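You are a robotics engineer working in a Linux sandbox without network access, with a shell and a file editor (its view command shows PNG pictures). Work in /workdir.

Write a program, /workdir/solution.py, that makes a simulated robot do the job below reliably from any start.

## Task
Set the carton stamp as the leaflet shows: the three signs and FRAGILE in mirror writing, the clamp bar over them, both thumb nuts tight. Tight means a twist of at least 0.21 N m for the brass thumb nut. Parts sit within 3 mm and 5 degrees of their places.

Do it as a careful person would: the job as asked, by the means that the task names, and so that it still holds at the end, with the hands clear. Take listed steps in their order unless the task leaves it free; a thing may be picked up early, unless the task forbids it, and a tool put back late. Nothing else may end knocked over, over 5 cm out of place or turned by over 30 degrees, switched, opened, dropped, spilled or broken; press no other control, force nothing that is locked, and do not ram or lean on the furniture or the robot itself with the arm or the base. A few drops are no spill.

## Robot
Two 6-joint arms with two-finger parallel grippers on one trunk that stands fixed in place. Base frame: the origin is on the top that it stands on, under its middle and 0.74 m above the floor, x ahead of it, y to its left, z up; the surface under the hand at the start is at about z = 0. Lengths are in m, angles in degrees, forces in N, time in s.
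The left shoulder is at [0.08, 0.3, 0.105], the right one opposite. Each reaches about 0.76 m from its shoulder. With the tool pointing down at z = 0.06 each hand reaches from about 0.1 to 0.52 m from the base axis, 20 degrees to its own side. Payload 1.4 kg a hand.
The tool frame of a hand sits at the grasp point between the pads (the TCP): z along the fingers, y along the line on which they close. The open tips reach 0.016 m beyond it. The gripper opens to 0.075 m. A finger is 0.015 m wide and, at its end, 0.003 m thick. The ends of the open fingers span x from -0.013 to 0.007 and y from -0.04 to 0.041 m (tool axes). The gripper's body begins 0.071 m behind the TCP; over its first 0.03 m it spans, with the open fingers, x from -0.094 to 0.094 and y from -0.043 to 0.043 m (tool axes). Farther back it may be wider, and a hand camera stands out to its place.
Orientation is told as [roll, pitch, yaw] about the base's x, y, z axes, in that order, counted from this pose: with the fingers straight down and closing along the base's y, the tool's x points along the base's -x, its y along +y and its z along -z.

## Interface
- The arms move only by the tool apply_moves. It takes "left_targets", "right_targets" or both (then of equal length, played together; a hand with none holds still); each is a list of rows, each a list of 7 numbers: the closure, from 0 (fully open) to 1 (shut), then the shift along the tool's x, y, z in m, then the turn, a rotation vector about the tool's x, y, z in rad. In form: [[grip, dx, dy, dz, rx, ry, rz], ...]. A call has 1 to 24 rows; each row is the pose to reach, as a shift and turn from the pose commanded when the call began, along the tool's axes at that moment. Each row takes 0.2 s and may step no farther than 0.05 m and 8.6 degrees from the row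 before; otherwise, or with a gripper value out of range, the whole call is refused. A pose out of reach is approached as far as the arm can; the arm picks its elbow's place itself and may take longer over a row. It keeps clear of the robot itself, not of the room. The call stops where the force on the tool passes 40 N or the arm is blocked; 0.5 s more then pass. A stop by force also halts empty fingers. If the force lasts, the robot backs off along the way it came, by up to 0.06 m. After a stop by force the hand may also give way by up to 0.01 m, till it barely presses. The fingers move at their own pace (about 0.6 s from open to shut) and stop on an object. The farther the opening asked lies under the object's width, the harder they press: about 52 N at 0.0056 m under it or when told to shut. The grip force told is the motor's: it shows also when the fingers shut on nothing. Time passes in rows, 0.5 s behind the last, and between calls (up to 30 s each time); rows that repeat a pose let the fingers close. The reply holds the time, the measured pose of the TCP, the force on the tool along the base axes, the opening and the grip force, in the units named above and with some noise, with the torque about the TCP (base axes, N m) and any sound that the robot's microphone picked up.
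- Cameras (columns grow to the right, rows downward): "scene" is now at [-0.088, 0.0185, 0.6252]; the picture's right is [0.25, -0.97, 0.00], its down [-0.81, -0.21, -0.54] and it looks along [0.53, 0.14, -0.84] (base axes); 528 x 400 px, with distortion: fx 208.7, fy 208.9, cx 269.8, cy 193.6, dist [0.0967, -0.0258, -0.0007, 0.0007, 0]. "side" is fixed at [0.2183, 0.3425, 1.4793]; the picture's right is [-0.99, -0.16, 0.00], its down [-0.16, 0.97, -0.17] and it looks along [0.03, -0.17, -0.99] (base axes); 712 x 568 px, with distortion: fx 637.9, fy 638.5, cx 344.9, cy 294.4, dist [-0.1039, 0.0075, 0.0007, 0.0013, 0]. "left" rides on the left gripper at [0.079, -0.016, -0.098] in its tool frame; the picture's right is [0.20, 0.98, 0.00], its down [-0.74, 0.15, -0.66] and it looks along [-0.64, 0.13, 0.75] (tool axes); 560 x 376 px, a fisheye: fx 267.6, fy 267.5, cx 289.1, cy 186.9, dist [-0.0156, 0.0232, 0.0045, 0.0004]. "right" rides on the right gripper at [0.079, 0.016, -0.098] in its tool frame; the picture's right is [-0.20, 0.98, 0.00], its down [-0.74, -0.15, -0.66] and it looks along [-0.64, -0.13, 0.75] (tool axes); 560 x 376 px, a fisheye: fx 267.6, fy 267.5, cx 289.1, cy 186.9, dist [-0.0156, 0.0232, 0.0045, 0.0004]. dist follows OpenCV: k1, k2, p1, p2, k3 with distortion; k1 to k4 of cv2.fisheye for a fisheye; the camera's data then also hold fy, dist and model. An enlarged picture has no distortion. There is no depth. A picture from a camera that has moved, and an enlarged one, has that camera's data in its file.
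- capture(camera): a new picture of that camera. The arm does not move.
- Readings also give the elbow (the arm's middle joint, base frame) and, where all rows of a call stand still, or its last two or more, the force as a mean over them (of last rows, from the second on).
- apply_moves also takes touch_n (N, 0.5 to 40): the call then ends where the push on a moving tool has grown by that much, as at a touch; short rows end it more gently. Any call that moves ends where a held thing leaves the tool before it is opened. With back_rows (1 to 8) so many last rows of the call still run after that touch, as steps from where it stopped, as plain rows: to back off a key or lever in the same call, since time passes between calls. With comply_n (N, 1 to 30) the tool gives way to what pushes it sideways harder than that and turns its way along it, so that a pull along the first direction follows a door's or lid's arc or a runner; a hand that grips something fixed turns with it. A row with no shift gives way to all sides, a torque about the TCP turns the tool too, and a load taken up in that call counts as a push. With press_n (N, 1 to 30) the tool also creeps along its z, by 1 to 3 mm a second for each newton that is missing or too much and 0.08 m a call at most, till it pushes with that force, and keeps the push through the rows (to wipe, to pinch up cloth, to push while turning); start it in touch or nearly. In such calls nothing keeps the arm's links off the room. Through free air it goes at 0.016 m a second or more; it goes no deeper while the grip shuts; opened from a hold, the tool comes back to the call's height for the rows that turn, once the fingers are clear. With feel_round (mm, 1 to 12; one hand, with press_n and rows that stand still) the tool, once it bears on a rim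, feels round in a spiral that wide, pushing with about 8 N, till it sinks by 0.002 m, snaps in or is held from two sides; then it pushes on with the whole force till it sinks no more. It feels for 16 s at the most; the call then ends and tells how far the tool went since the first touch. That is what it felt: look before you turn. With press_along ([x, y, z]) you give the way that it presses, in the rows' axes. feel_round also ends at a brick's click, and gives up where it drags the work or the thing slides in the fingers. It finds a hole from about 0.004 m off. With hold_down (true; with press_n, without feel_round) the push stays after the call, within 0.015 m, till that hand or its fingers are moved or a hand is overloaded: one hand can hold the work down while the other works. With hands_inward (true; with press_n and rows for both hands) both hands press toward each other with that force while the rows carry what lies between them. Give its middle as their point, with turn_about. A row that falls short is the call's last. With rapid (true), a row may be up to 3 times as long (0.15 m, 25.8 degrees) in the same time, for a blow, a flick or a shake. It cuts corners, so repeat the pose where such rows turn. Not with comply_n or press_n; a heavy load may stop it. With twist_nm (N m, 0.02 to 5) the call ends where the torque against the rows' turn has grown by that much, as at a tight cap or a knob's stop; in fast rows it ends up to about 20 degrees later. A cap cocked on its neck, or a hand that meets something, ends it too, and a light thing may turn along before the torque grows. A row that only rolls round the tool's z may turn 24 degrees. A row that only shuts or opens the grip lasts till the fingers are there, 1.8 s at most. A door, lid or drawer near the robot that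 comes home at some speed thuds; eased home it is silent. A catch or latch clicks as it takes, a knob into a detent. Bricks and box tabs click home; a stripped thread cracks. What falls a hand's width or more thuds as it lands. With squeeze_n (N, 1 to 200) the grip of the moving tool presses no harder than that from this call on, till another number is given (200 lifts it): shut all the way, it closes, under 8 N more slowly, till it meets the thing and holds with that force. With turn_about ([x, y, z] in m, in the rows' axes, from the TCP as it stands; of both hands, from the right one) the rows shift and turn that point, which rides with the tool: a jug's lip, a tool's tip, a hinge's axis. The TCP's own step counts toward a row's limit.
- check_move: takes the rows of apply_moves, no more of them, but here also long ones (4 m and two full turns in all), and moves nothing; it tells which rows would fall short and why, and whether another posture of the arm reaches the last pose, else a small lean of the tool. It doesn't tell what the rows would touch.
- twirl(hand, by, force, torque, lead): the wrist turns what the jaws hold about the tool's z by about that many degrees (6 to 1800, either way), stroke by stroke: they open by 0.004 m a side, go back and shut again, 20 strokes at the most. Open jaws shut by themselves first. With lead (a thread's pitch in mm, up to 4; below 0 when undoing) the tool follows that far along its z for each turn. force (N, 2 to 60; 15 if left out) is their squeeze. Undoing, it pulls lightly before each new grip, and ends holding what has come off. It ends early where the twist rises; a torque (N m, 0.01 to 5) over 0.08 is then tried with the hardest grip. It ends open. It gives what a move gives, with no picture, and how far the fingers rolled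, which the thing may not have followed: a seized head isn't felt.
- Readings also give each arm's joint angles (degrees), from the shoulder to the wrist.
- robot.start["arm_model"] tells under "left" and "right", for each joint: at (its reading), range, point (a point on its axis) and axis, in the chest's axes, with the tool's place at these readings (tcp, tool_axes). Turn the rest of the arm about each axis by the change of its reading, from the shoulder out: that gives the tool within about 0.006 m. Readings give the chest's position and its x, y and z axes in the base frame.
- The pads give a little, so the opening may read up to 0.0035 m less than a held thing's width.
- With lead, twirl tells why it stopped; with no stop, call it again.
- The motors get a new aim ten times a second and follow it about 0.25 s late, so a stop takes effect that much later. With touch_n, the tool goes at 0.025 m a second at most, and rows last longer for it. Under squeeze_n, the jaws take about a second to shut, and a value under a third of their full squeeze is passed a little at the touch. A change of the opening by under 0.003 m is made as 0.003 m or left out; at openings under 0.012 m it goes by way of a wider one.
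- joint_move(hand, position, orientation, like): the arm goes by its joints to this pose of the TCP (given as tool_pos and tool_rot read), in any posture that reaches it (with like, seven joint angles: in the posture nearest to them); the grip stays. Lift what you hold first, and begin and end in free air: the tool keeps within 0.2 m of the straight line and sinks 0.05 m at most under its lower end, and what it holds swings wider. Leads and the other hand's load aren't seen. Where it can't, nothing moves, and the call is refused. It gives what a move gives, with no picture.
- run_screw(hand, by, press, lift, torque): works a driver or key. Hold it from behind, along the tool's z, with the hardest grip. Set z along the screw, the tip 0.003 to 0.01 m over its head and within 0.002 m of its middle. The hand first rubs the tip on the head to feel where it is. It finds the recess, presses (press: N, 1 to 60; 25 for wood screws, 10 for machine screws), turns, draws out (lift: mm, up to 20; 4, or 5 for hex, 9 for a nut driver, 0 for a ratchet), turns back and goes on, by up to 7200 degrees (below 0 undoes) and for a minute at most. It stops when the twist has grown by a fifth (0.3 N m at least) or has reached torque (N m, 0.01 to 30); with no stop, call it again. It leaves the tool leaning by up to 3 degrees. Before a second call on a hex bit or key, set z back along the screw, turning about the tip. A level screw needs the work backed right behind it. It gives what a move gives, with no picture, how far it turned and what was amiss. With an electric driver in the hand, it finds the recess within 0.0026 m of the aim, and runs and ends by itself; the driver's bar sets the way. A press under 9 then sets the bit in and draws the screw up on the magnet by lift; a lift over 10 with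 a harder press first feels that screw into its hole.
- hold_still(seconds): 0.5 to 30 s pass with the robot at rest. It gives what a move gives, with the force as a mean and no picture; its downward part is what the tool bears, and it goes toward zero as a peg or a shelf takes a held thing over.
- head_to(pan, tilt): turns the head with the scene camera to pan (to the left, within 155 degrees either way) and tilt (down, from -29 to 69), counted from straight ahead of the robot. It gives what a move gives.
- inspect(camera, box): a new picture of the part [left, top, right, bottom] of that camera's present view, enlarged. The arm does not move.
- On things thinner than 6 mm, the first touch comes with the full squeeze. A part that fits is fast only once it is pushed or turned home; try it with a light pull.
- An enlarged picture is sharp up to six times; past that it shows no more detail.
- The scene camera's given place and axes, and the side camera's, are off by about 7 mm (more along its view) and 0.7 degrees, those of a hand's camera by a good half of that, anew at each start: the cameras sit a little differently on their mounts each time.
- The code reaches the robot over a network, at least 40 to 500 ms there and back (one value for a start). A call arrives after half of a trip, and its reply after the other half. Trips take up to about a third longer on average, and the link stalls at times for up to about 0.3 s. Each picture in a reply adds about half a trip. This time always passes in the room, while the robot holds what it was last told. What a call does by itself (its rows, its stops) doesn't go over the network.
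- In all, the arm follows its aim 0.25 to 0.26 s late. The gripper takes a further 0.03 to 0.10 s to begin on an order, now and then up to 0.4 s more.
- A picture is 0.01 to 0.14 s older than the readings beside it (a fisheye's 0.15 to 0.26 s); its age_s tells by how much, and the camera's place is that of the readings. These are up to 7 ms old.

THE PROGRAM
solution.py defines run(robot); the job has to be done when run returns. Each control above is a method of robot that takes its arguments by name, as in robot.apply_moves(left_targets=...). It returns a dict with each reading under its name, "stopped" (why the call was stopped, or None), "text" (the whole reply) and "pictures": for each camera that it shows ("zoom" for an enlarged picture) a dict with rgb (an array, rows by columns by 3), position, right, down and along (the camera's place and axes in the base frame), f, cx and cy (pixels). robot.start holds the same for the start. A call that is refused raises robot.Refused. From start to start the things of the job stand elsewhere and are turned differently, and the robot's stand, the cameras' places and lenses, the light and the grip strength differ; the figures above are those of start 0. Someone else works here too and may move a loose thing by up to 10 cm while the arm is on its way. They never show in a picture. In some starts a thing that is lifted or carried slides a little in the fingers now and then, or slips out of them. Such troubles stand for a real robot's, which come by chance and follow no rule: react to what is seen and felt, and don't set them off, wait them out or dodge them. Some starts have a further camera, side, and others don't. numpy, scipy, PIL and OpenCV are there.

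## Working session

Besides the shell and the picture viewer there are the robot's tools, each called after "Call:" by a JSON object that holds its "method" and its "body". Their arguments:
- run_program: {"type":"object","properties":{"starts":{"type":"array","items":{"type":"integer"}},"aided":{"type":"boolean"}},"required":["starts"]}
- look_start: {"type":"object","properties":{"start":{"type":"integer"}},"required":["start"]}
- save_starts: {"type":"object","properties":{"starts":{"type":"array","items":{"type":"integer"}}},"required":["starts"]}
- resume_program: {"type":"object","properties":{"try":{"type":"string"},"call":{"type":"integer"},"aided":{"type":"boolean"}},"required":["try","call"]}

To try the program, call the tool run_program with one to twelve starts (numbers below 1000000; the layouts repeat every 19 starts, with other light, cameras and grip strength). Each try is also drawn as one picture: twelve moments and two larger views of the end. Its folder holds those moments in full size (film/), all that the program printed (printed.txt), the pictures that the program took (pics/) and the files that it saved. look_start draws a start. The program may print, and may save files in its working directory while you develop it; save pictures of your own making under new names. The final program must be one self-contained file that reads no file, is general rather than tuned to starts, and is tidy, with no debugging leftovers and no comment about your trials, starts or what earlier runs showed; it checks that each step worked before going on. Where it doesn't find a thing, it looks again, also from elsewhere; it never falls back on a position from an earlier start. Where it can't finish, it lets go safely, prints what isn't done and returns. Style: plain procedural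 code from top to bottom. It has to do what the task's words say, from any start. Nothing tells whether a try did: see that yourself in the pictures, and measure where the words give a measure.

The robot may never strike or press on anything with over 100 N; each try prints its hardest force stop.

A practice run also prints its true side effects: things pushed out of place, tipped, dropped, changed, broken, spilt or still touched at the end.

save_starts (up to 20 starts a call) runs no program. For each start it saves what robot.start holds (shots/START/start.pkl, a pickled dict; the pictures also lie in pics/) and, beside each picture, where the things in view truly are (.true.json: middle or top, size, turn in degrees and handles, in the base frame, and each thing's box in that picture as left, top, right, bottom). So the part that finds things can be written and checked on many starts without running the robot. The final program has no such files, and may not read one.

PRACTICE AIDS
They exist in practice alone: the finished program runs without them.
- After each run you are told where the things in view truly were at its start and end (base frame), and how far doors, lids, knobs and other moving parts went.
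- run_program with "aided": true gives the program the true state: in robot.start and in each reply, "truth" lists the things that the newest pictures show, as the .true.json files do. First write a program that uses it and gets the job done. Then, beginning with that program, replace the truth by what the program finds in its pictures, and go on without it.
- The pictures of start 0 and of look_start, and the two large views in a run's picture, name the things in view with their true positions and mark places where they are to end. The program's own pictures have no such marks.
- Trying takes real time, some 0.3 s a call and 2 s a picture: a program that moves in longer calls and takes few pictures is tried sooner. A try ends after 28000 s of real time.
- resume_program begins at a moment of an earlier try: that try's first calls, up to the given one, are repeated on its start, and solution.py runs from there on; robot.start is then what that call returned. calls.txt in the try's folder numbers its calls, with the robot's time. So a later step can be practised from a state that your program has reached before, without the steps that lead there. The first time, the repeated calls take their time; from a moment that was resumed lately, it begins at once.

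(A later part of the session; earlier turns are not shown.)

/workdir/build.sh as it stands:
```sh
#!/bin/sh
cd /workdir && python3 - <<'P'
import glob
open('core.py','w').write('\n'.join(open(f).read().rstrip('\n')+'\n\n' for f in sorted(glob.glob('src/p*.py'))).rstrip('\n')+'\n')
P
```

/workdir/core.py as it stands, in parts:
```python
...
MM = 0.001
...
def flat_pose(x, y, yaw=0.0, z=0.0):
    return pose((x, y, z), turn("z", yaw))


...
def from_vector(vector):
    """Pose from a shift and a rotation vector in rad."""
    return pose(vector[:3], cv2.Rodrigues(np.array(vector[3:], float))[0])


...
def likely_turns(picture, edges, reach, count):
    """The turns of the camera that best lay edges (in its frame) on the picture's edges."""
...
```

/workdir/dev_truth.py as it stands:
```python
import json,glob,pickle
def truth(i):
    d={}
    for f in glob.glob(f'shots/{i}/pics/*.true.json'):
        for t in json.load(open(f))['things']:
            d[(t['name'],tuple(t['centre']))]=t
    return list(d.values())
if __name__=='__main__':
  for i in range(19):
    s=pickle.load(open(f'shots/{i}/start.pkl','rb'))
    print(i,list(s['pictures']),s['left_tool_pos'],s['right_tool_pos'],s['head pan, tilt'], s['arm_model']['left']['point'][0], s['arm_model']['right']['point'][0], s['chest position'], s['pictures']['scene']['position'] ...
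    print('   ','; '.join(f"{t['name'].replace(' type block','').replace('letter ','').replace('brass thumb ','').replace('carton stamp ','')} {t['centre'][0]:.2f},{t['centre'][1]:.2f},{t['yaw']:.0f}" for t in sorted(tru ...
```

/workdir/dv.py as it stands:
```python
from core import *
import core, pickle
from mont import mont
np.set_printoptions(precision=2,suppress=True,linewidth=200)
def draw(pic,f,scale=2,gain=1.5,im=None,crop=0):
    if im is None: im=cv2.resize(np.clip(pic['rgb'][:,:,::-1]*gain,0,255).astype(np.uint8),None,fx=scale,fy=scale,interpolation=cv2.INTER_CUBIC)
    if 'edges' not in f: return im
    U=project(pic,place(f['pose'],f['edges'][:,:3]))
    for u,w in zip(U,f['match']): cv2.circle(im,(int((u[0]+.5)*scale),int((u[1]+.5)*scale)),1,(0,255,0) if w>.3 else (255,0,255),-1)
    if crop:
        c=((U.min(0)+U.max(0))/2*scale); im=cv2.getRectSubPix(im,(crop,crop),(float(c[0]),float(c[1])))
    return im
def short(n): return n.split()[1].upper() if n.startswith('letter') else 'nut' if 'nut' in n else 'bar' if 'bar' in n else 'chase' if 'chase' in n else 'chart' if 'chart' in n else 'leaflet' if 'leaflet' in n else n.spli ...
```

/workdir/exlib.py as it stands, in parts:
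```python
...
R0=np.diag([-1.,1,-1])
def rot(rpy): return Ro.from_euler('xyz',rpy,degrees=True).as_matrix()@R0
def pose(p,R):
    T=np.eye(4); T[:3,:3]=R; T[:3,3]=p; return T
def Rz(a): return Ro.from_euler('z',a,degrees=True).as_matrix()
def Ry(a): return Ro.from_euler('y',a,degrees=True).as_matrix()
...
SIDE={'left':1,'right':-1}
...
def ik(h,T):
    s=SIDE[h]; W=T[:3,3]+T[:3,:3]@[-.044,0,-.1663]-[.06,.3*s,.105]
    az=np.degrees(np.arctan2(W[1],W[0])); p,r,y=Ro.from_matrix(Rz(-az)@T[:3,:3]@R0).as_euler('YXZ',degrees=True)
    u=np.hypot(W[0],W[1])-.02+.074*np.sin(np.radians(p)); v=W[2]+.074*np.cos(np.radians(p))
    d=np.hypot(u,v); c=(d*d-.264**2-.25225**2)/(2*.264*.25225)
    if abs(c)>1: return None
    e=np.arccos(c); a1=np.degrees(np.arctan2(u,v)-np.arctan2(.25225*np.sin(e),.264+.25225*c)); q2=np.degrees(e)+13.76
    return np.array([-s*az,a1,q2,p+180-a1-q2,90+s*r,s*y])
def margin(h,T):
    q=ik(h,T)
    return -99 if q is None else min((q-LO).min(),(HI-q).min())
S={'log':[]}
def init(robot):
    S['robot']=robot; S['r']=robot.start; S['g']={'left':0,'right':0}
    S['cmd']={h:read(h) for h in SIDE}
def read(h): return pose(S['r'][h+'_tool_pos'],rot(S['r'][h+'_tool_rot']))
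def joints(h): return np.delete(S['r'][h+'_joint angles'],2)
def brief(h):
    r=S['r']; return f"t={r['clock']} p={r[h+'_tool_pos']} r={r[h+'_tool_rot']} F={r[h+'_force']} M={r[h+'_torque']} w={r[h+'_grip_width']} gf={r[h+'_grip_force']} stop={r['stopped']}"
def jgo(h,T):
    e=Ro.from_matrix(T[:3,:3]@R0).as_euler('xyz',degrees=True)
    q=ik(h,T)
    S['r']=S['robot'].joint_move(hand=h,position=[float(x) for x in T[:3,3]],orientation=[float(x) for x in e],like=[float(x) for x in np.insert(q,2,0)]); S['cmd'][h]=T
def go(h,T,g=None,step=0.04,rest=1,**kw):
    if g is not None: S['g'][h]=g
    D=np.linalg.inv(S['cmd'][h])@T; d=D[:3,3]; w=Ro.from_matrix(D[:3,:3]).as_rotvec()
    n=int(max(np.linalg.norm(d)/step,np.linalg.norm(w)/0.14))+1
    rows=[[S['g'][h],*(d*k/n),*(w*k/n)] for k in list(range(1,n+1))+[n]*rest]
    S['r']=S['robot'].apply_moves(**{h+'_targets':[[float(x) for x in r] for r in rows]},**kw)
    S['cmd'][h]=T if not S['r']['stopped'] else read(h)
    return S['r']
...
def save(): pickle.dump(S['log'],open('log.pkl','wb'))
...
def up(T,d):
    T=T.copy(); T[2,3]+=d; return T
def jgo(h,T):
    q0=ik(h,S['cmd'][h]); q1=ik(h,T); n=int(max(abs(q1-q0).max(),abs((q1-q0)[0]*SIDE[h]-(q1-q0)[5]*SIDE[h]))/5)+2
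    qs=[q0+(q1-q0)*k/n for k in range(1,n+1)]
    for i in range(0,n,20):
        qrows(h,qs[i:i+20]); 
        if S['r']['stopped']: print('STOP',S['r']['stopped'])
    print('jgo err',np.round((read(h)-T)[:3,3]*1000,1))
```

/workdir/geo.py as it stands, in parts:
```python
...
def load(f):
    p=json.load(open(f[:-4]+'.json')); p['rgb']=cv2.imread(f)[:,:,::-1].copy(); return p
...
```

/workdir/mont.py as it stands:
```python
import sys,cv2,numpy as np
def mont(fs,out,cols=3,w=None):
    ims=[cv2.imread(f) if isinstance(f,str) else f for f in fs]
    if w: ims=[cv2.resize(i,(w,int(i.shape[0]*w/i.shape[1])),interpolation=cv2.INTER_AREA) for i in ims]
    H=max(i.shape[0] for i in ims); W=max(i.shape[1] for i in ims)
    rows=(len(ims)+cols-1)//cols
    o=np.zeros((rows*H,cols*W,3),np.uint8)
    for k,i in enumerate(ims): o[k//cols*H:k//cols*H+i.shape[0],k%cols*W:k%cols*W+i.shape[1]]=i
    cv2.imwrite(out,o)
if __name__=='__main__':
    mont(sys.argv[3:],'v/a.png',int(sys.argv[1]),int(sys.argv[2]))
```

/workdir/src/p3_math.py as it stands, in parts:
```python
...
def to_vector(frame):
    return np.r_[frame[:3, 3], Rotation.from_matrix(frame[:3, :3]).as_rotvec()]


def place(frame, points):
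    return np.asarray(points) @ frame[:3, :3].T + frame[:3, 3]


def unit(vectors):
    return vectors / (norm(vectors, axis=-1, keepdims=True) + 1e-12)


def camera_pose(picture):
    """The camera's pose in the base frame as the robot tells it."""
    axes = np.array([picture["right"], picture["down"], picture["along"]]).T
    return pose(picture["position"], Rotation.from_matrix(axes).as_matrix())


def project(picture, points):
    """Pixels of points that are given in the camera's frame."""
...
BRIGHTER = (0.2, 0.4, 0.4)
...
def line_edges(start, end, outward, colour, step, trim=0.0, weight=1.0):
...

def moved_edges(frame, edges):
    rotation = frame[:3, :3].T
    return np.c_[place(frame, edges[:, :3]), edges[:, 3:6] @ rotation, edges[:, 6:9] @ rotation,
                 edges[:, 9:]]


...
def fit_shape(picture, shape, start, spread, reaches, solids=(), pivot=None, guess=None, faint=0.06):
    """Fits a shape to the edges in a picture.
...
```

```bash
cd /workdir
python3 - <<'P'
s=open('src/p3_math.py').read()
s=s.replace('''def moved_edges(''','''def outline_edges(corners, eye, colour, step, trim=0.0, weight=1.0):
    """The outline of a convex solid as seen from eye."""
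    hull = ConvexHull(corners)
    facing = hull.equations @ np.r_[eye, 1] > 0
    found = [np.zeros((0, 13))]
    for face, side in zip(*np.nonzero(facing[:, None] & ~facing[hull.neighbors])):
        start, end = corners[np.delete(hull.simplices[face], side)]
        outward = unit(np.cross(end - start, eye - start))
        outward *= np.sign(outward @ (start - corners.mean(0)))
        found.append(line_edges(start, end, outward, colour, step, trim, weight))
    return np.vstack(found)


def moved_edges(''')
open('src/p3_math.py','w').write(s)
P
./build.sh; cat > m5.py <<'P'
from dv import *
from exlib import rot
L=pickle.load(open('runs/009_start15/log.pkl','rb'))
D=[l for l in L if l['tag']=='fing' and l['r'][l['h']+'_grip_width']>.01]
X0=np.array([7,-5.5,0,2.3, 7,-35,1,6, 16,16,-15])
def fing(X,w,s):
    P=[(x,s*(w/2*1e3+y),z) for x,z in((X[0],X[8]),(X[1],X[9])) for y in X[2:4]]+[(x,s*(w/2*1e3+y),X[10]) for x in X[4:6] for y in X[6:8]]
    return np.array(P)*MM
def shape(X,w):
    def f(eye):
        E=np.vstack([outline_edges(fing(X,w,s),eye,BRIGHTER,.7*MM,.3*MM) for s in(1,-1)]); return E[E[:,2]>-11*MM]
    return f
def nominal(l): return inv(camera_pose(l['p']))@pose(l['r'][l['h']+'_tool_pos'],rot(l['r'][l['h']+'_tool_rot']))
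if __name__=='__main__':
  ims=[]
  for l in D[:6]:
    p=l['p']; w=l['r'][l['h']+'_grip_width']; T=nominal(l)
    f=fit_shape(p,shape(X0,w),T,[.004]*3+[.5]*3,[30,20,10,6,4,3]); print(f['share'],to_vector(inv(T)@f['pose'])*[1e3,1e3,1e3,57,57,57])
    im=draw(p,f,2,2.); U=(project(p,place(f['pose'],np.array([[0,w/2,.008],[0,-w/2,.008]])))*2)
    ims+=[cv2.getRectSubPix(im,(260,260),tuple(map(float,u))) for u in U]
  mont(ims,'v/a.png',6,260)
P
python3 m5.py
```

```text
0.6329889264805049 [ 3.49 -1.63 -5.35  0.04 -0.51 -0.2 ]
0.5298266470035792 [ 3.89 -1.74 -4.75  0.18 -0.12 -0.45]
0.538241794886439 [ 4.   -1.35 -5.52  0.62 -0.35  0.37]
0.6313796307372391 [ 3.47 -1.5  -5.32  0.09 -0.52 -0.29]
0.6178132539263766 [ 7.17 -1.8  -1.1  -0.15 -0.61  0.43]
0.5464043781934063 [ 7.34 -1.85 -1.42 -0.62 -0.3   0.21]
```

View /workdir/v/a.png

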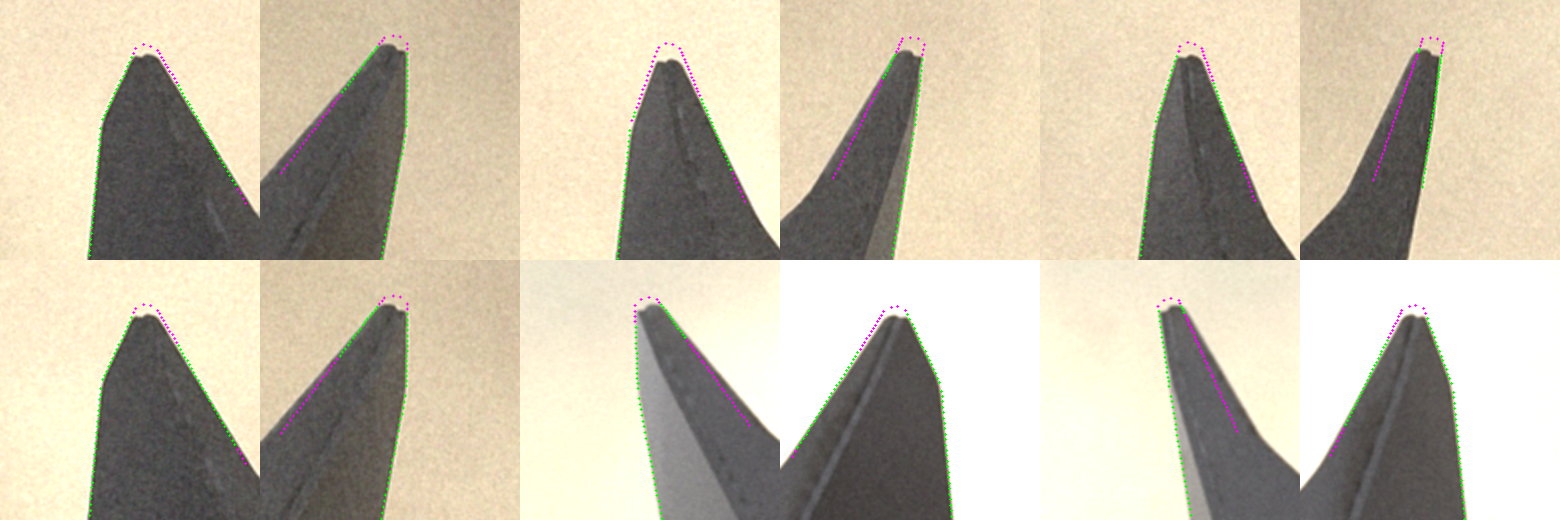

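```bash
cd /workdir && cat > m6.py <<'P'
from m5 import *
def corners(X,w,s):
    P=[(x,s*(w/2*1e3+y),z) for x,z in((X[0],X[8]),(X[1],X[9])) for y in X[2:4]]+[(X[4],s*(w/2*1e3+y),-10) for y in X[6:8]]+[(X[5],s*(w/2*1e3+y),-10) for y in (X[10],X[7])]
    return np.array(P)*MM
X0=np.array([6.5,-5.5,0,2.3, 7,-30,.8,6, 15.5,16,.8])
data=[]
for l in D:
    p=l['p']; w=l['r'][l['h']+'_grip_width']; T=nominal(l)
    g=cv2.resize(cv2.GaussianBlur(p['rgb'][:,:,1].astype(np.float32),(0,0),.8),None,fx=4,fy=4,interpolation=cv2.INTER_CUBIC)
    lo=cv2.erode(g,np.ones((25,25))); hi=cv2.dilate(g,np.ones((25,25))); bg=np.median(g[:400])
    m=((g<(lo+hi)/2)&(hi-lo>30)&(hi>bg*.75))|(hi<bg*.75)
    c=max(cv2.findContours((g<bg*.68).astype(np.uint8),cv2.RETR_LIST,cv2.CHAIN_APPROX_NONE)[0],key=len)
    cs=np.vstack([c[:,0] for c in cv2.findContours(m.astype(np.uint8),cv2.RETR_LIST,cv2.CHAIN_APPROX_NONE)[0] if len(c)>500])[::6]
    cs=(cs+.5)/4-.5
    for s in(1,-1):
        u=project(p,place(T,np.array([6*MM,s*w/2,.016]))); k=cs[norm(cs-u,axis=1).argmin()]
        near=cs[norm(cs-u,axis=1)<25]; k=near[near[:,1].argmin()]
        ax=unit(project(p,place(T,np.array([6*MM,s*w/2,-.01])))-u)
        d=cs-k; pts=cs[(norm(d,axis=1)<72)&(abs(d@[ax[1],-ax[0]])<40)]
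        data.append((p,T,w,s,pts,l['h']=='left'))
def res(z,full=False):
    X=X0+z[:11]; r=[]
    for p,T,w,s,pts,left in data:
        M=from_vector(z[11:17]*1e-3 if left else z[17:23]*1e-3)
        U=project(p,place(M@T,corners(X,w,s))); e=ConvexHull(U).equations
        r.append((pts@e[:,:2].T+e[:,2]).max(1))
    r=np.concatenate(r)
    if full: return r
    return np.r_[r/.5/4,z[:11]/[.2,2,1,1,2,2,2,2,.3,.2,2],z[11:]/np.tile([3,3,5,5,5,5],2)]
z=least_squares(res,np.zeros(23),loss='soft_l1',diff_step=None).x
print(X0+z[:11],z[11:].reshape(2,6),np.percentile(abs(res(z,1)),[50,90,99]))
np.save('v/fing.npy',X0+z[:11])
P
python3 m6.py
```

```text
[  6.52  -4.4    0.2    2.91   6.42 -30.14   0.4    7.46  15.51  15.98   0.56] [[-0.94  1.15 -5.43  0.29 -0.1  -4.98]
 [-2.66 -3.79 -4.12  1.18 -3.13  7.02]] [0.29 0.85 1.96]
```

```bash
cd /workdir && cat > m7.py <<'P'
from dv import *
from exlib import rot
def fing(w,s):
    P=[(x,y,z) for x,z in((6.5,15.5),(-4.4,16)) for y in(.2,2.9)]+[(x,y,-10) for x in(6.5,-30) for y in(.5,7.4)]
    return (np.array(P)*MM+[0,w/2,0])*[1,s,1]
def shape(w):
    def f(eye):
        E=np.vstack([outline_edges(fing(w,s),eye,BRIGHTER,.7*MM,.3*MM) for s in(1,-1)]); return E[E[:,2]>-7*MM]
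    return f
O=[]
for i in range(19):
    s=pickle.load(open(f'shots/{i}/start.pkl','rb'))
    for h in('left','right'):
        p=s['pictures'][h]; T=inv(camera_pose(p))@pose(s[h+'_tool_pos'],rot(s[h+'_tool_rot']))
        best=None
        for t in [np.eye(4)]+likely_turns(p,moved_edges(T,shape(.075)(inv(T)[:3,3])),14,2):
            f=fit_shape(p,shape(.075),T,[.005]*3+[.4]*3,[6,4,3,2,2],guess=t@T)
            if best is None or f['met']>best['met']: best=f
        O.append(np.r_[(best['pose']-T)[:3,3]*1e3,best['share'],h=='left'])
O=np.array(O); g=O[O[:,3]>.6]; print(len(g)); print(g[:12])
for k in(0,1): print(g[g[:,4]==k].mean(0),g[g[:,4]==k].std(0))
P
python3 m7.py
```

```text
37
[[ 4.11  1.14  0.52  0.87  1.  ]
 [ 4.32 -1.36  2.07  0.88  0.  ]
 [-4.39  0.17  0.69  0.85  1.  ]
 [-1.8  -2.03 -0.53  0.87  0.  ]
 [ 3.57  2.69  2.36  0.9   1.  ]
 [ 2.96  4.55 -5.21  0.87  0.  ]
 [ 3.48 -1.11 -6.04  0.91  1.  ]
 [-0.32  1.92 -1.63  0.81  0.  ]
 [-1.37  2.17  3.7   0.93  1.  ]
 [ 1.12  2.78  0.78  0.81  0.  ]
 [ 3.54  0.84  4.56  0.91  1.  ]
 [-0.13 -2.09  1.11  0.71  0.  ]]
[-0.53  0.21 -0.19  0.8   0.  ] [2.13 2.64 4.51 0.07 0.  ]
[-0.38  0.48 -0.06  0.89  1.  ] [3.33 1.87 4.07 0.03 0.  ]
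```

```bash
cd /workdir; cat > m8.py <<'P'
from dv import *
from dev_truth import truth
import matplotlib
P
python3 -c "import matplotlib" 2>&1 | tail -1; cat > m8.py <<'P'
from dv import *
from dev_truth import truth
ims=[]
for i in range(19):
    T=truth(i); im=np.full((380,620,3),255,np.uint8); px=lambda p:(int(310-p[1]*400),int(340-p[0]*400))
    B=[t for t in T if short(t['name']) in('chart','leaflet')]; near=[]
    for t in T:
        F=flat_pose(*t['centre'][:2],t['yaw']); c=place(F,np.array([[1,1,0],[1,-1,0],[-1,-1,0],[-1,1,0]])*np.array(t['size'])/2)
        cv2.polylines(im,[np.array([px(p) for p in c])],True,(0,0,0)); n=short(t['name']); cv2.putText(im,n[:3] if len(n)>1 else n,px(t['centre']),0,.4,(0,0,255))
        if t in B or n=='chase': continue
        for b in B:
            q=place(inv(flat_pose(*b['centre'][:2],b['yaw'])),t['centre']); d=norm(np.maximum(abs(q[:2])-np.array(b['size'][:2])/2,0)); near.append((round(d*1e3),n,t['centre'][0]))
    for s in(1,-1): cv2.circle(im,px((.06,.3*s)),20,(255,0,0)); cv2.circle(im,px((.06,.3*s)),190,(255,200,200))
    cv2.putText(im,str(i),(5,20),0,.7,(0,0,0)); ims.append(im)
    print(i,len(T),sorted(near)[:3])
mont(ims,'v/a.png',4,480)
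P
python3 m8.py
```

```text
ModuleNotFoundError: No module named 'matplotlib'
0 16 [(81, 'bar', 0.441), (152, 'K', 0.407), (200, 'G', 0.347)]
1 16 [(86, 'umbrella', 0.449), (101, 'bar', 0.459), (205, 'glass', 0.341)]
2 16 []
3 16 [(84, 'glass', 0.489), (115, 'bar', 0.48), (268, 'R', 0.426)]
4 16 [(38, 'F', 0.5), (109, 'bar', 0.431), (116, 'umbrella', 0.44)]
5 16 []
6 16 [(72, 'nut', 0.499), (88, 'arrows', 0.485), (174, 'bar', 0.435)]
7 16 []
8 16 [(85, 'nut', 0.475), (154, 'bar', 0.475), (203, 'glass', 0.363)]
9 16 [(58, 'bar', 0.489), (180, 'nut', 0.362), (226, 'glass', 0.316)]
10 16 [(45, 'A', 0.509), (57, 'I', 0.512), (122, 'bar', 0.438)]
11 16 [(133, 'glass', 0.461), (140, 'bar', 0.492), (225, 'nut', 0.367)]
12 16 [(181, 'nut', 0.352), (190, 'nut', 0.362), (212, 'bar', 0.416)]
13 16 [(74, 'I', 0.43), (113, 'nut', 0.405), (193, 'umbrella', 0.324)]
14 16 [(78, 'bar', 0.437), (93, 'E', 0.411), (93, 'K', 0.407)]
15 16 [(68, 'glass', 0.484), (122, 'nut', 0.444), (180, 'arrows', 0.364)]
16 16 [(50, 'nut', 0.493), (106, 'nut', 0.436), (192, 'bar', 0.436)]
17 16 [(43, 'R', 0.499), (95, 'bar', 0.449), (114, 'bar', 0.449)]
18 16 []
```

View /workdir/v/a.png

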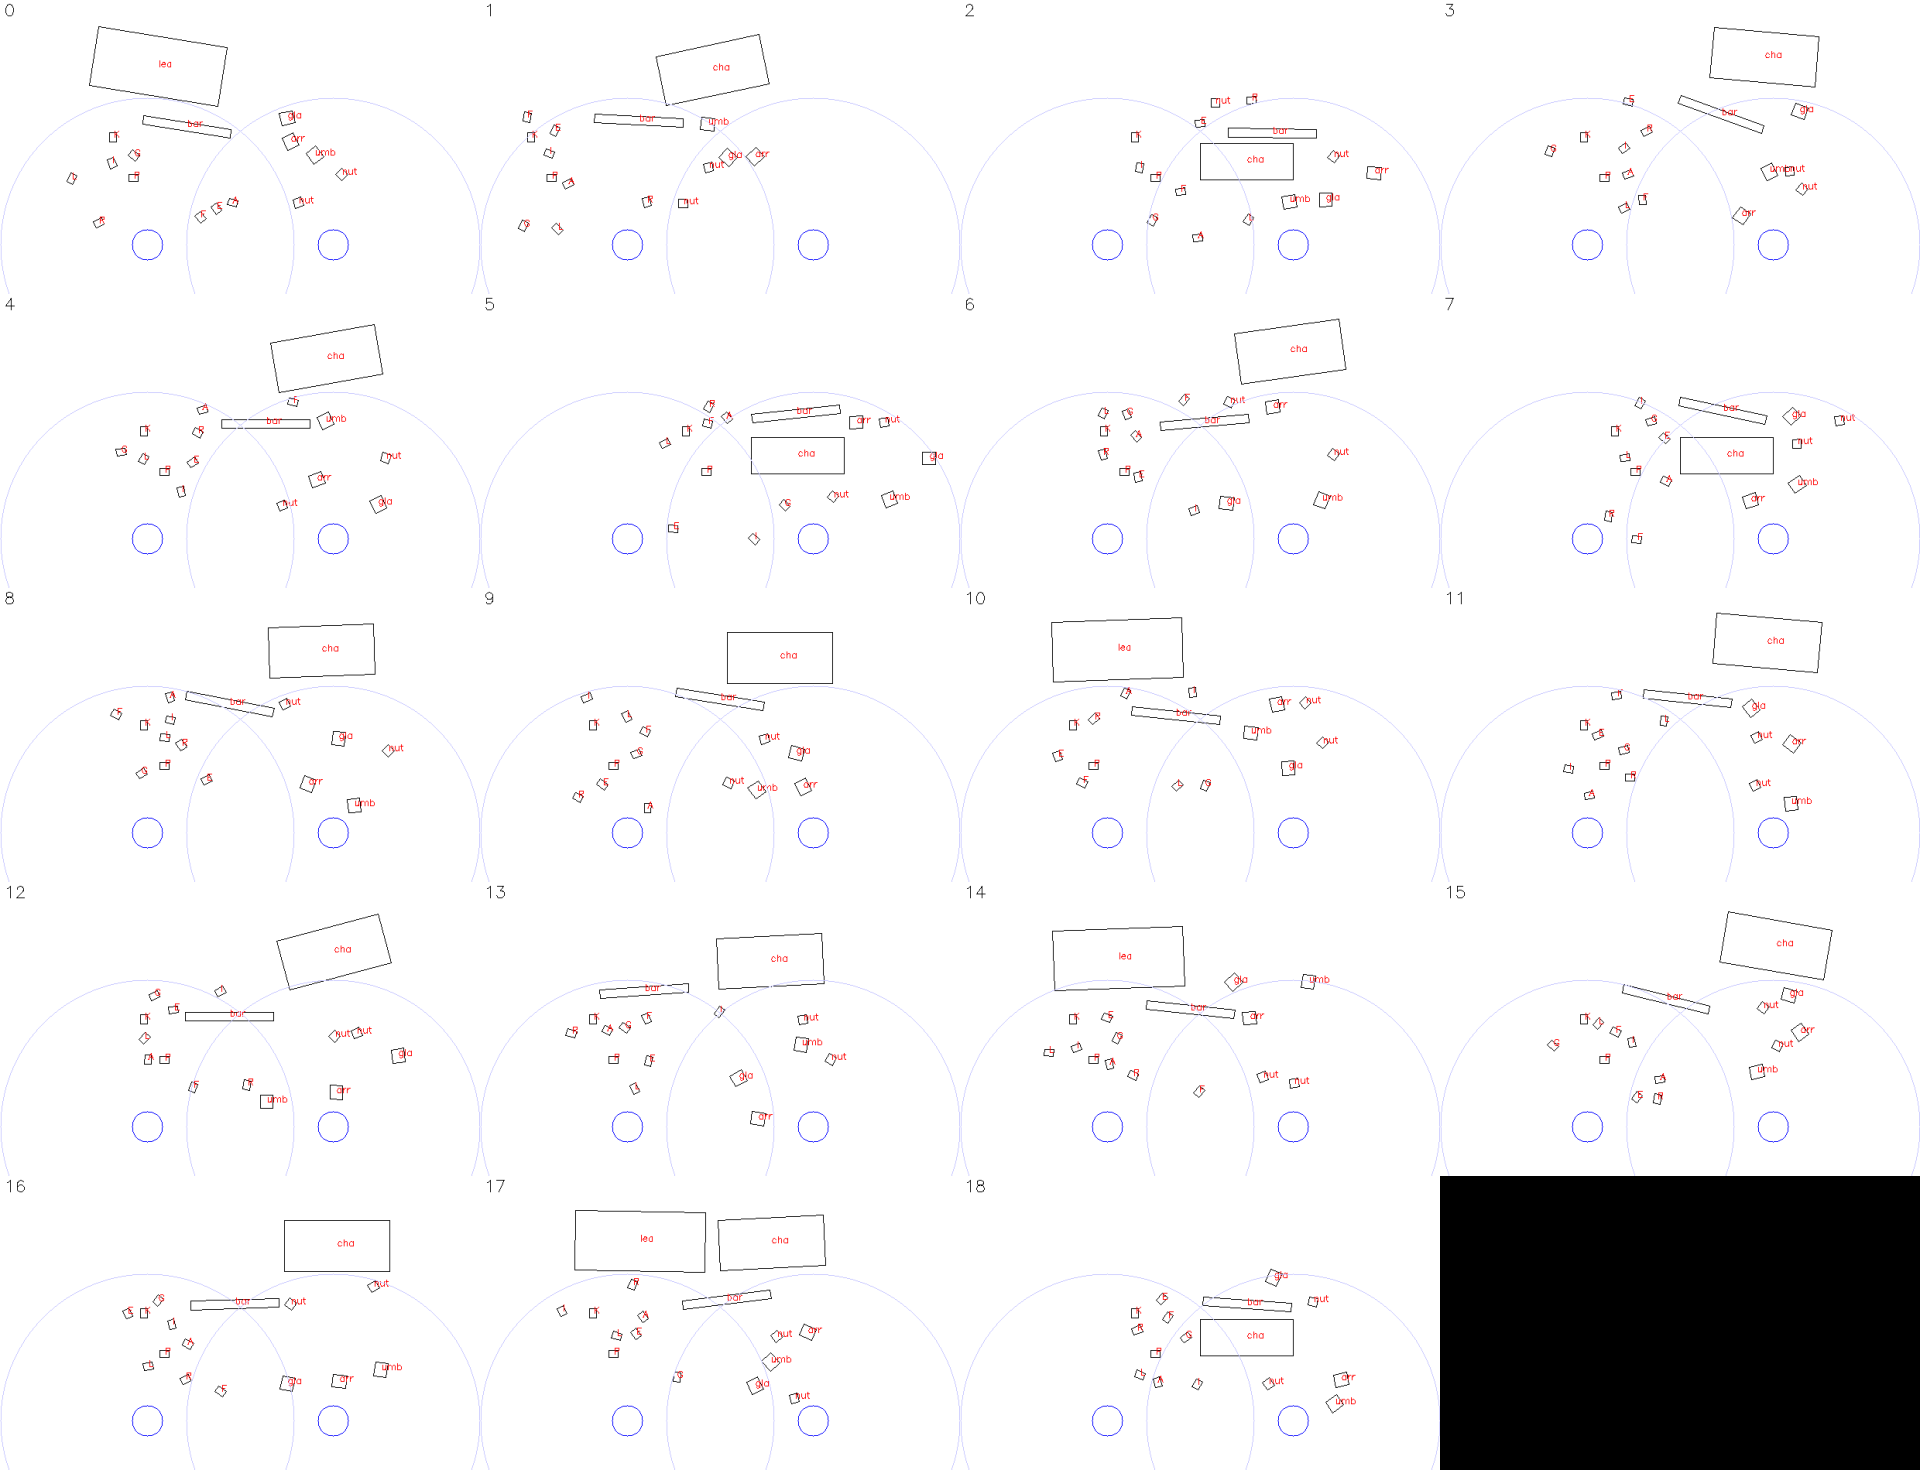

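```bash
cd /workdir && cat > solution.py <<'P'
import sys; sys.path.insert(0,'/workdir')
from exlib import *
np.set_printoptions(precision=2,suppress=True)
def err(h,T): return (read(h)-T)[:3,3]*1e3, joints(h)-ik(h,T)
def chk(h,T):
    D=np.linalg.inv(S['cmd'][h])@T
    r=S['robot'].check_move(**{h+'_targets':[[0.,*map(float,D[:3,3]),*map(float,Ro.from_matrix(D[:3,:3]).as_rotvec())]]}); return r['text'][:230].replace('\n',' | '),list(r)
def run(robot):
    init(robot)
    print(list(robot.capture(camera='left')))
    for h in SIDE: jgo(h,pose([.06,.3*SIDE[h],.14]+Rz(100*SIDE[h])@[.2,0,0],Rz(100*SIDE[h])@R0))
    robot.head_to(pan=0,tilt=55); r=robot.capture(camera='scene'); S['log'].append(dict(p=r['pictures']['scene'],tag='scene'))
    print(r['pictures']['scene']['right'])
    for b in([90,190,240,304],[290,190,440,304],[190,230,340,344]):
        r=robot.inspect(camera='scene',box=b); S['log'].append(dict(p=r['pictures']['zoom'],tag='z'))
    h='right'
    jgo(h,pose([.24,-.3,.1],R0))
    for x in(.19,.17,.15):
        for yaw in(0,90): print(x,yaw,chk(h,pose([x,-.3,.03],Rz(yaw)@R0))[0])
    T=pose([.2,-.42,.05],Rz(-40)@R0); jgo(h,T)
    go(h,up(T,-.07),1,step=.005,touch_n=8); print(brief(h)); 
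    U=up(read(h),.04); go(h,U); print('after stop',*err(h,U))
    import contextlib
    for k in range(2):
        try:
            t=S['r']['clock']; e=Ro.from_matrix(U[:3,:3]@R0).as_euler('xyz',degrees=True)
            S['r']=robot.joint_move(hand=h,position=[float(x) for x in U[:3,3]],orientation=[float(x) for x in e],like=[float(x) for x in np.insert(ik(h,U),2,0)]); print('sync',S['r']['clock']-t,*err(h,U))
        except robot.Refused as e: print(e)
    save()
P
```

```text
(no output)
```

Call:
{"method": "run_program", "body": {"starts": [1], "aided": true}}

```text
start 1: the program ran to its end; ended at 27 s after 23 calls; force stops 0; side effects: none; picture: runs/012_start1/film.png
truly, at the start (base frame, m): letter f type block middle [0.471, 0.623, 0.014], turned 81.0 degrees; letter r type block middle [0.197, 0.236, 0.014], turned 105.0 degrees; letter a type block middle [0.256, 0.49, 0.014], turned -152.0 degrees; letter g type block middle [0.12, 0.635, 0.014], turned -117.0 degrees; letter i type block middle [0.353, 0.551, 0.014], turned -20.0 degrees; letter l type block middle [0.11, 0.525, 0.014], turned 135.0 degrees; letter e type block middle [0.428, 0.533, 0.014], turned -117.0 degrees; arrows type block middle [0.343, -0.114, 0.014], turned 42.0 degrees; umbrella type block middle [0.449, 0.039, 0.014], turned -6.0 degrees; glass type block middle [0.341, -0.027, 0.014], turned 138.0 degrees; clamp bar middle [0.459, 0.262, 0.009], turned -93.0 degrees; brass thumb nut middle [0.309, 0.037, 0.006], turned -167.0 degrees; brass thumb nut middle [0.192, 0.119, 0.006], turned 91.0 degrees; letter p type block middle [0.275, 0.544, 0.014], turned 0.0 degrees; letter k type block middle [0.407, 0.61, 0.014], turned -90.0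 degrees; type setting chart middle [0.623, 0.024, 0.107], turned -78.0 degrees
truly, at the end (base frame, m): letter f type block middle [0.471, 0.623, 0.014], turned 81.0 degrees; letter r type block middle [0.197, 0.236, 0.014], turned 105.0 degrees; letter a type block middle [0.256, 0.49, 0.014], turned -152.0 degrees; letter g type block middle [0.12, 0.635, 0.014], turned -117.0 degrees; letter i type block middle [0.353, 0.551, 0.014], turned -20.0 degrees; letter l type block middle [0.11, 0.525, 0.014], turned 135.0 degrees; letter e type block middle [0.428, 0.533, 0.014], turned -117.0 degrees; arrows type block middle [0.343, -0.114, 0.014], turned 42.0 degrees; umbrella type block middle [0.449, 0.039, 0.014], turned -6.0 degrees; glass type block middle [0.341, -0.027, 0.014], turned 138.0 degrees; clamp bar middle [0.459, 0.262, 0.009], turned -93.0 degrees; brass thumb nut middle [0.309, 0.037, 0.006], turned -167.0 degrees; brass thumb nut middle [0.192, 0.119, 0.006], turned 91.0 degrees; letter p type block middle [0.275, 0.544, 0.014], turned 0.0 degrees; iron type chase middle [0.327, 0.25, 0.015], turned -90.0 degrees; letter k type block middle [0.407, 0.61, 0.014], turned -90.0 degrees
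['stopped', 'text', 'taken', 'truth', 'pictures']
jgo err [ 0.6  3.7 -0.3]
jgo err [ 2.2 -0.2  0.5]
[ 0. -1.  0.]
jgo err [1.6 0.  1.1]
0.19 0 right hand would fall short: row 1 (row 1: the arm would meet the robot's body; short by 0.032 m and 0.0 degrees; no clear posture reaches the last pose from here; it does with the tool turned by [-11.0, 11.0, 0.0] degrees about t
0.19 90 every row is in reach
0.17 0 right hand would fall short: row 1 (row 1: the arm would meet the robot's body; short by 0.047 m and 0.0 degrees; no clear posture reaches the last pose from here; it does with the tool turned by [-21.0, 21.0, 0.0] degrees about t
0.17 90 right hand would fall short: row 1 (row 1: the arm would meet the robot's body; short by 0.024 m and 22.0 degrees; no clear posture reaches the last pose from here; it does with the tool turned by [-21.0, 21.0, 0.0] degrees about 
0.15 0 right hand would fall short: row 1 (row 1: the arm would meet the robot's body; short by 0.062 m and 0.0 degrees; no clear posture reaches the last pose from here; it does with the tool turned by [-21.0, 21.0, 0.0] degrees about t
0.15 90 right hand would fall short: row 1 (row 1: the arm would meet the robot's body; short by 0.039 m and 31.0 degrees; no clear posture reaches the last pose from here)
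jgo err [ 0.7 -0.9  1.6]
t=24.4 p=[0.2002, -0.421, 0.0178] r=[-0.2, 0.3, -39.9] F=[0.6, -0.4, 0.8] M=[0.04, 0.07, -0.02] w=0.0 gf=41.6 stop=stopped in row 11 (right hand): the force on the tool changed by as much as was asked; the commanded pose now lies on the row's line, as far along as the tool got
after stop [-0.9  1.8 -4.9] [ 0.18  0.19  1.03 -0.92 -0.    0.08]
sync 0.6999999999999993 [-1.3  1.6 -3.5] [ 0.08  0.09  0.83 -0.62 -0.    0.08]
sync 0.8000000000000007 [-1.2  1.5 -3.5] [ 0.08  0.09  0.83 -0.62 -0.    0.08]
```

```bash
cd /workdir && python3 - <<'P'
import pickle,numpy as np
from mont import mont
L=pickle.load(open('runs/012_start1/log.pkl','rb'))
g=lambda l,k=1.3:np.clip(l['p']['rgb'][:,:,::-1]*k,0,255).astype(np.uint8)
mont([g(l) for l in L],'v/a.png',2,600)
P
```

```text
(no output)
```

View /workdir/v/a.png

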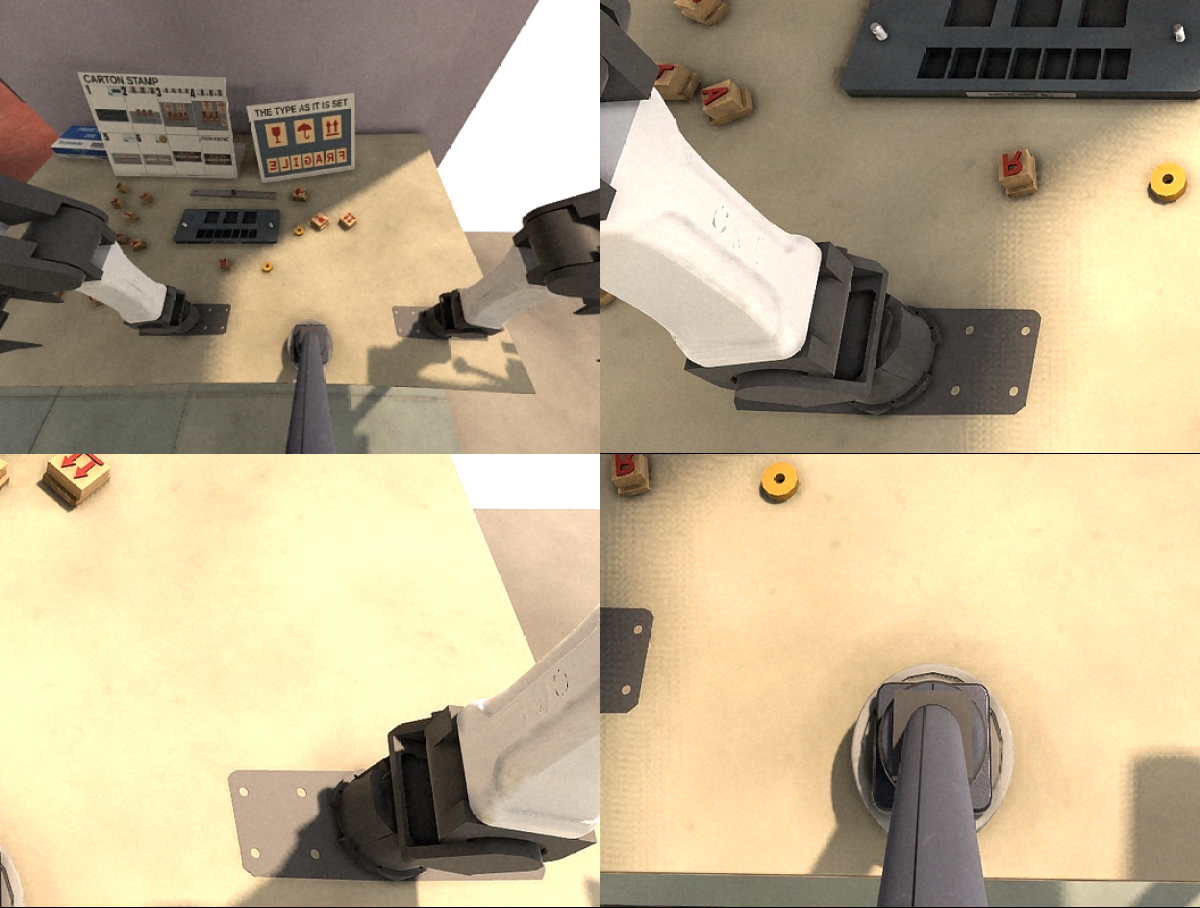

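```bash
cd /workdir
cat > solution.py <<'P'
import sys,re; sys.path.insert(0,'/workdir')
from exlib import *
def run(robot):
    init(robot); h='right'; out=[]
    jgo(h,pose([.33,-.3,.1],R0)); Ci=np.linalg.inv(S['cmd'][h])
    for z in(.025,.075,.13):
      for yaw in(0,45,-45,90,-90):
        for p in(-20,0,12,25):
            Ts=[pose([.06+r,-.3,z],Rz(yaw)@Ry(p)@R0) for r in [.30]+list(np.arange(.24,.055,-.008))[:23]]
            rows=[[0.,*map(float,(Ci@T)[:3,3]),*map(float,Ro.from_matrix((Ci@T)[:3,:3]).as_rotvec())] for T in Ts]
            t=robot.check_move(right_targets=rows)['text']; out.append((z,yaw,p,Ts,t))
    pickle.dump(out,open('log.pkl','wb'))
P
```

```text
(no output)
```

Call:
{"method": "run_program", "body": {"starts": [2], "aided": true}}

```text
start 2: the program ran to its end; ended at 27 s after 61 calls; force stops 0; side effects: none; picture: runs/013_start2/film.png
truly, at the start (base frame, m): letter f type block middle [0.231, 0.063, 0.014], turned -172.0 degrees; letter r type block middle [0.526, -0.166, 0.014], turned -178.0 degrees; letter a type block middle [0.081, 0.007, 0.014], turned -176.0 degrees; letter g type block middle [0.138, 0.154, 0.014], turned 59.0 degrees; letter i type block middle [0.308, 0.195, 0.014], turned 80.0 degrees; letter l type block middle [0.14, -0.157, 0.014], turned -122.0 degrees; letter e type block middle [0.451, 0.0, 0.014], turned 3.0 degrees; arrows type block middle [0.291, -0.563, 0.014], turned 176.0 degrees; umbrella type block middle [0.198, -0.289, 0.014], turned 10.0 degrees; glass type block middle [0.204, -0.406, 0.014], turned -88.0 degrees; clamp bar middle [0.419, -0.234, 0.009], turned -91.0 degrees; brass thumb nut middle [0.344, -0.432, 0.006], turned 50.0 degrees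; brass thumb nut middle [0.517, -0.049, 0.006], turned 180.0 degrees; letter k type block middle [0.407, 0.21, 0.014], turned -90.0 degrees; iron type chase middle [0.327, -0.15, 0.015], turned -90.0 degrees; letter p type block middle [0.275, 0.144, 0.014], turned 0.0 degrees
truly, at the end (base frame, m): letter f type block middle [0.231, 0.063, 0.014], turned -172.0 degrees; letter r type block middle [0.526, -0.166, 0.014], turned -178.0 degrees; letter a type block middle [0.081, 0.007, 0.014], turned -176.0 degrees; letter g type block middle [0.138, 0.154, 0.014], turned 59.0 degrees; letter i type block middle [0.308, 0.195, 0.014], turned 80.0 degrees; letter l type block middle [0.14, -0.157, 0.014], turned -122.0 degrees; letter e type block middle [0.451, 0.0, 0.014], turned 3.0 degrees; arrows type block middle [0.291, -0.563, 0.014], turned 176.0 degrees; umbrella type block middle [0.198, -0.289, 0.014], turned 10.0 degrees; glass type block middle [0.204, -0.406, 0.014], turned -88.0 degrees; clamp bar middle [0.419, -0.234, 0.009], turned -91.0 degrees; brass thumb nut middle [0.344, -0.432, 0.006], turned 50.0 degrees; brass thumb nut middle [0.517, -0.049, 0.006], turned 180.0 degrees; letter k type block middle [0.407, 0.21, 0.014], turned -90.0 degrees; iron type chase middle [0.327, -0.15, 0.015], turned -90.0 degrees; letter p type block middle [0.275, 0.144, 0.014], turned 0.0 degrees
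jgo err [ 0.6  2.4 -2.4]
```

```bash
cd /workdir && python3 - <<'P'
import pickle,re
from exlib import *
L=pickle.load(open('runs/013_start2/log.pkl','rb'))
print(L[1][4][:600])
last=None
for z,yaw,p,Ts,t in L:
    m=re.search(r'short: rows? ([\d, ]+)\(row (\d+): ([^;]*)',t)
    lim=[round(T[0,3]-.06,3) for T in Ts if margin('right',T)<0]
    if p==-20: print(); print(z,yaw,end=': ')
    print(f"[{p}: {Ts[int(m[2])-1][0,3]-.06:.3f} {m[3][-9:]} {lim[:1]}]" if m else f'[{p} ok]',end=' ')
P
```

```text
right hand would fall short: row 12, 13, 14, 15, 16, 17, 18, 19, 20, 21, 22, 23, 24 (row 12: the arm would meet the robot's body; short by 0.003 m and 0.0 degrees; no clear posture reaches the last pose from here)

0.025 0: [-20: 0.192 ot's body []] [0: 0.160 ot's body []] [12: 0.128 ot's body []] [25: 0.104 ot's body []] 
0.025 45: [-20: 0.112 ot's body []] [0: 0.112 ot's body []] [12: 0.120 ot's body []] [25: 0.112 ot's body []] 
0.025 -45: [-20: 0.120 ot's body []] [0: 0.096 ot's body []] [12: 0.080 ot's body []] [25: 0.064 ot's body []] 
0.025 90: [-20: 0.128 ot's body []] [0: 0.120 ot's body []] [12: 0.120 ot's body []] [25: 0.112 ot's body []] 
0.025 -90: [-20: 0.128 ot's body []] [0: 0.128 ot's body []] [12: 0.120 ot's body []] [25: 0.120 ot's body []] 
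0.075 0: [-20: 0.176 ot's body []] [0: 0.120 ot's body []] [12: 0.104 ot's body []] [25: 0.300 shoulder) [np.float64(0.3)]] 
0.075 45: [-20: 0.112 ot's body []] [0: 0.096 ot's body []] [12: 0.088 ot's body []] [25: 0.088 ot's body []] 
0.075 -45: [-20: 0.104 ot's body []] [0: 0.096 ot's body []] [12: 0.088 ot's body []] [25: 0.088 ot's body []] 
0.075 90: [-20: 0.120 ot's body [np.float64(0.072)]] [0: 0.112 ot's body []] [12: 0.112 ot's body []] [25: 0.112 ot's body []] 
0.075 -90: [-20: 0.120 ot's body [np.float64(0.072)]] [0: 0.120 ot's body []] [12: 0.112 ot's body []] [25: 0.112 ot's body []] 
0.13 0: [-20: 0.096 ot's body []] [0: 0.064 shoulder) [np.float64(0.064)]] [12: 0.300 shoulder) [np.float64(0.3)]] [25: 0.300 shoulder) [np.float64(0.3)]] 
0.13 45: [-20: 0.080 ot's body [np.float64(0.072)]] [0: 0.088 ot's body [np.float64(0.072)]] [12: 0.096 shoulder) [np.float64(0.096)]] [25: 0.300 shoulder) [np.float64(0.3)]] 
0.13 -45: [-20: 0.080 ot's body [np.float64(0.072)]] [0: 0.088 ot's body [np.float64(0.072)]] [12: 0.096 shoulder) [np.float64(0.096)]] [25: 0.300 shoulder) [np.float64(0.3)]] 
0.13 90: [-20: 0.128 shoulder) [np.float64(0.128)]] [0: 0.096 shoulder) [np.float64(0.096)]] [12: 0.104 shoulder) [np.float64(0.104)]] [25: 0.120 shoulder) [np.float64(0.12)]] 
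0.13 -90: [-20: 0.128 shoulder) [np.float64(0.128)]] [0: 0.104 ot's body [np.float64(0.096)]] [12: 0.104 shoulder) [np.float64(0.104)]] [25: 0.120 shoulder) [np.float64(0.12)]] 
```

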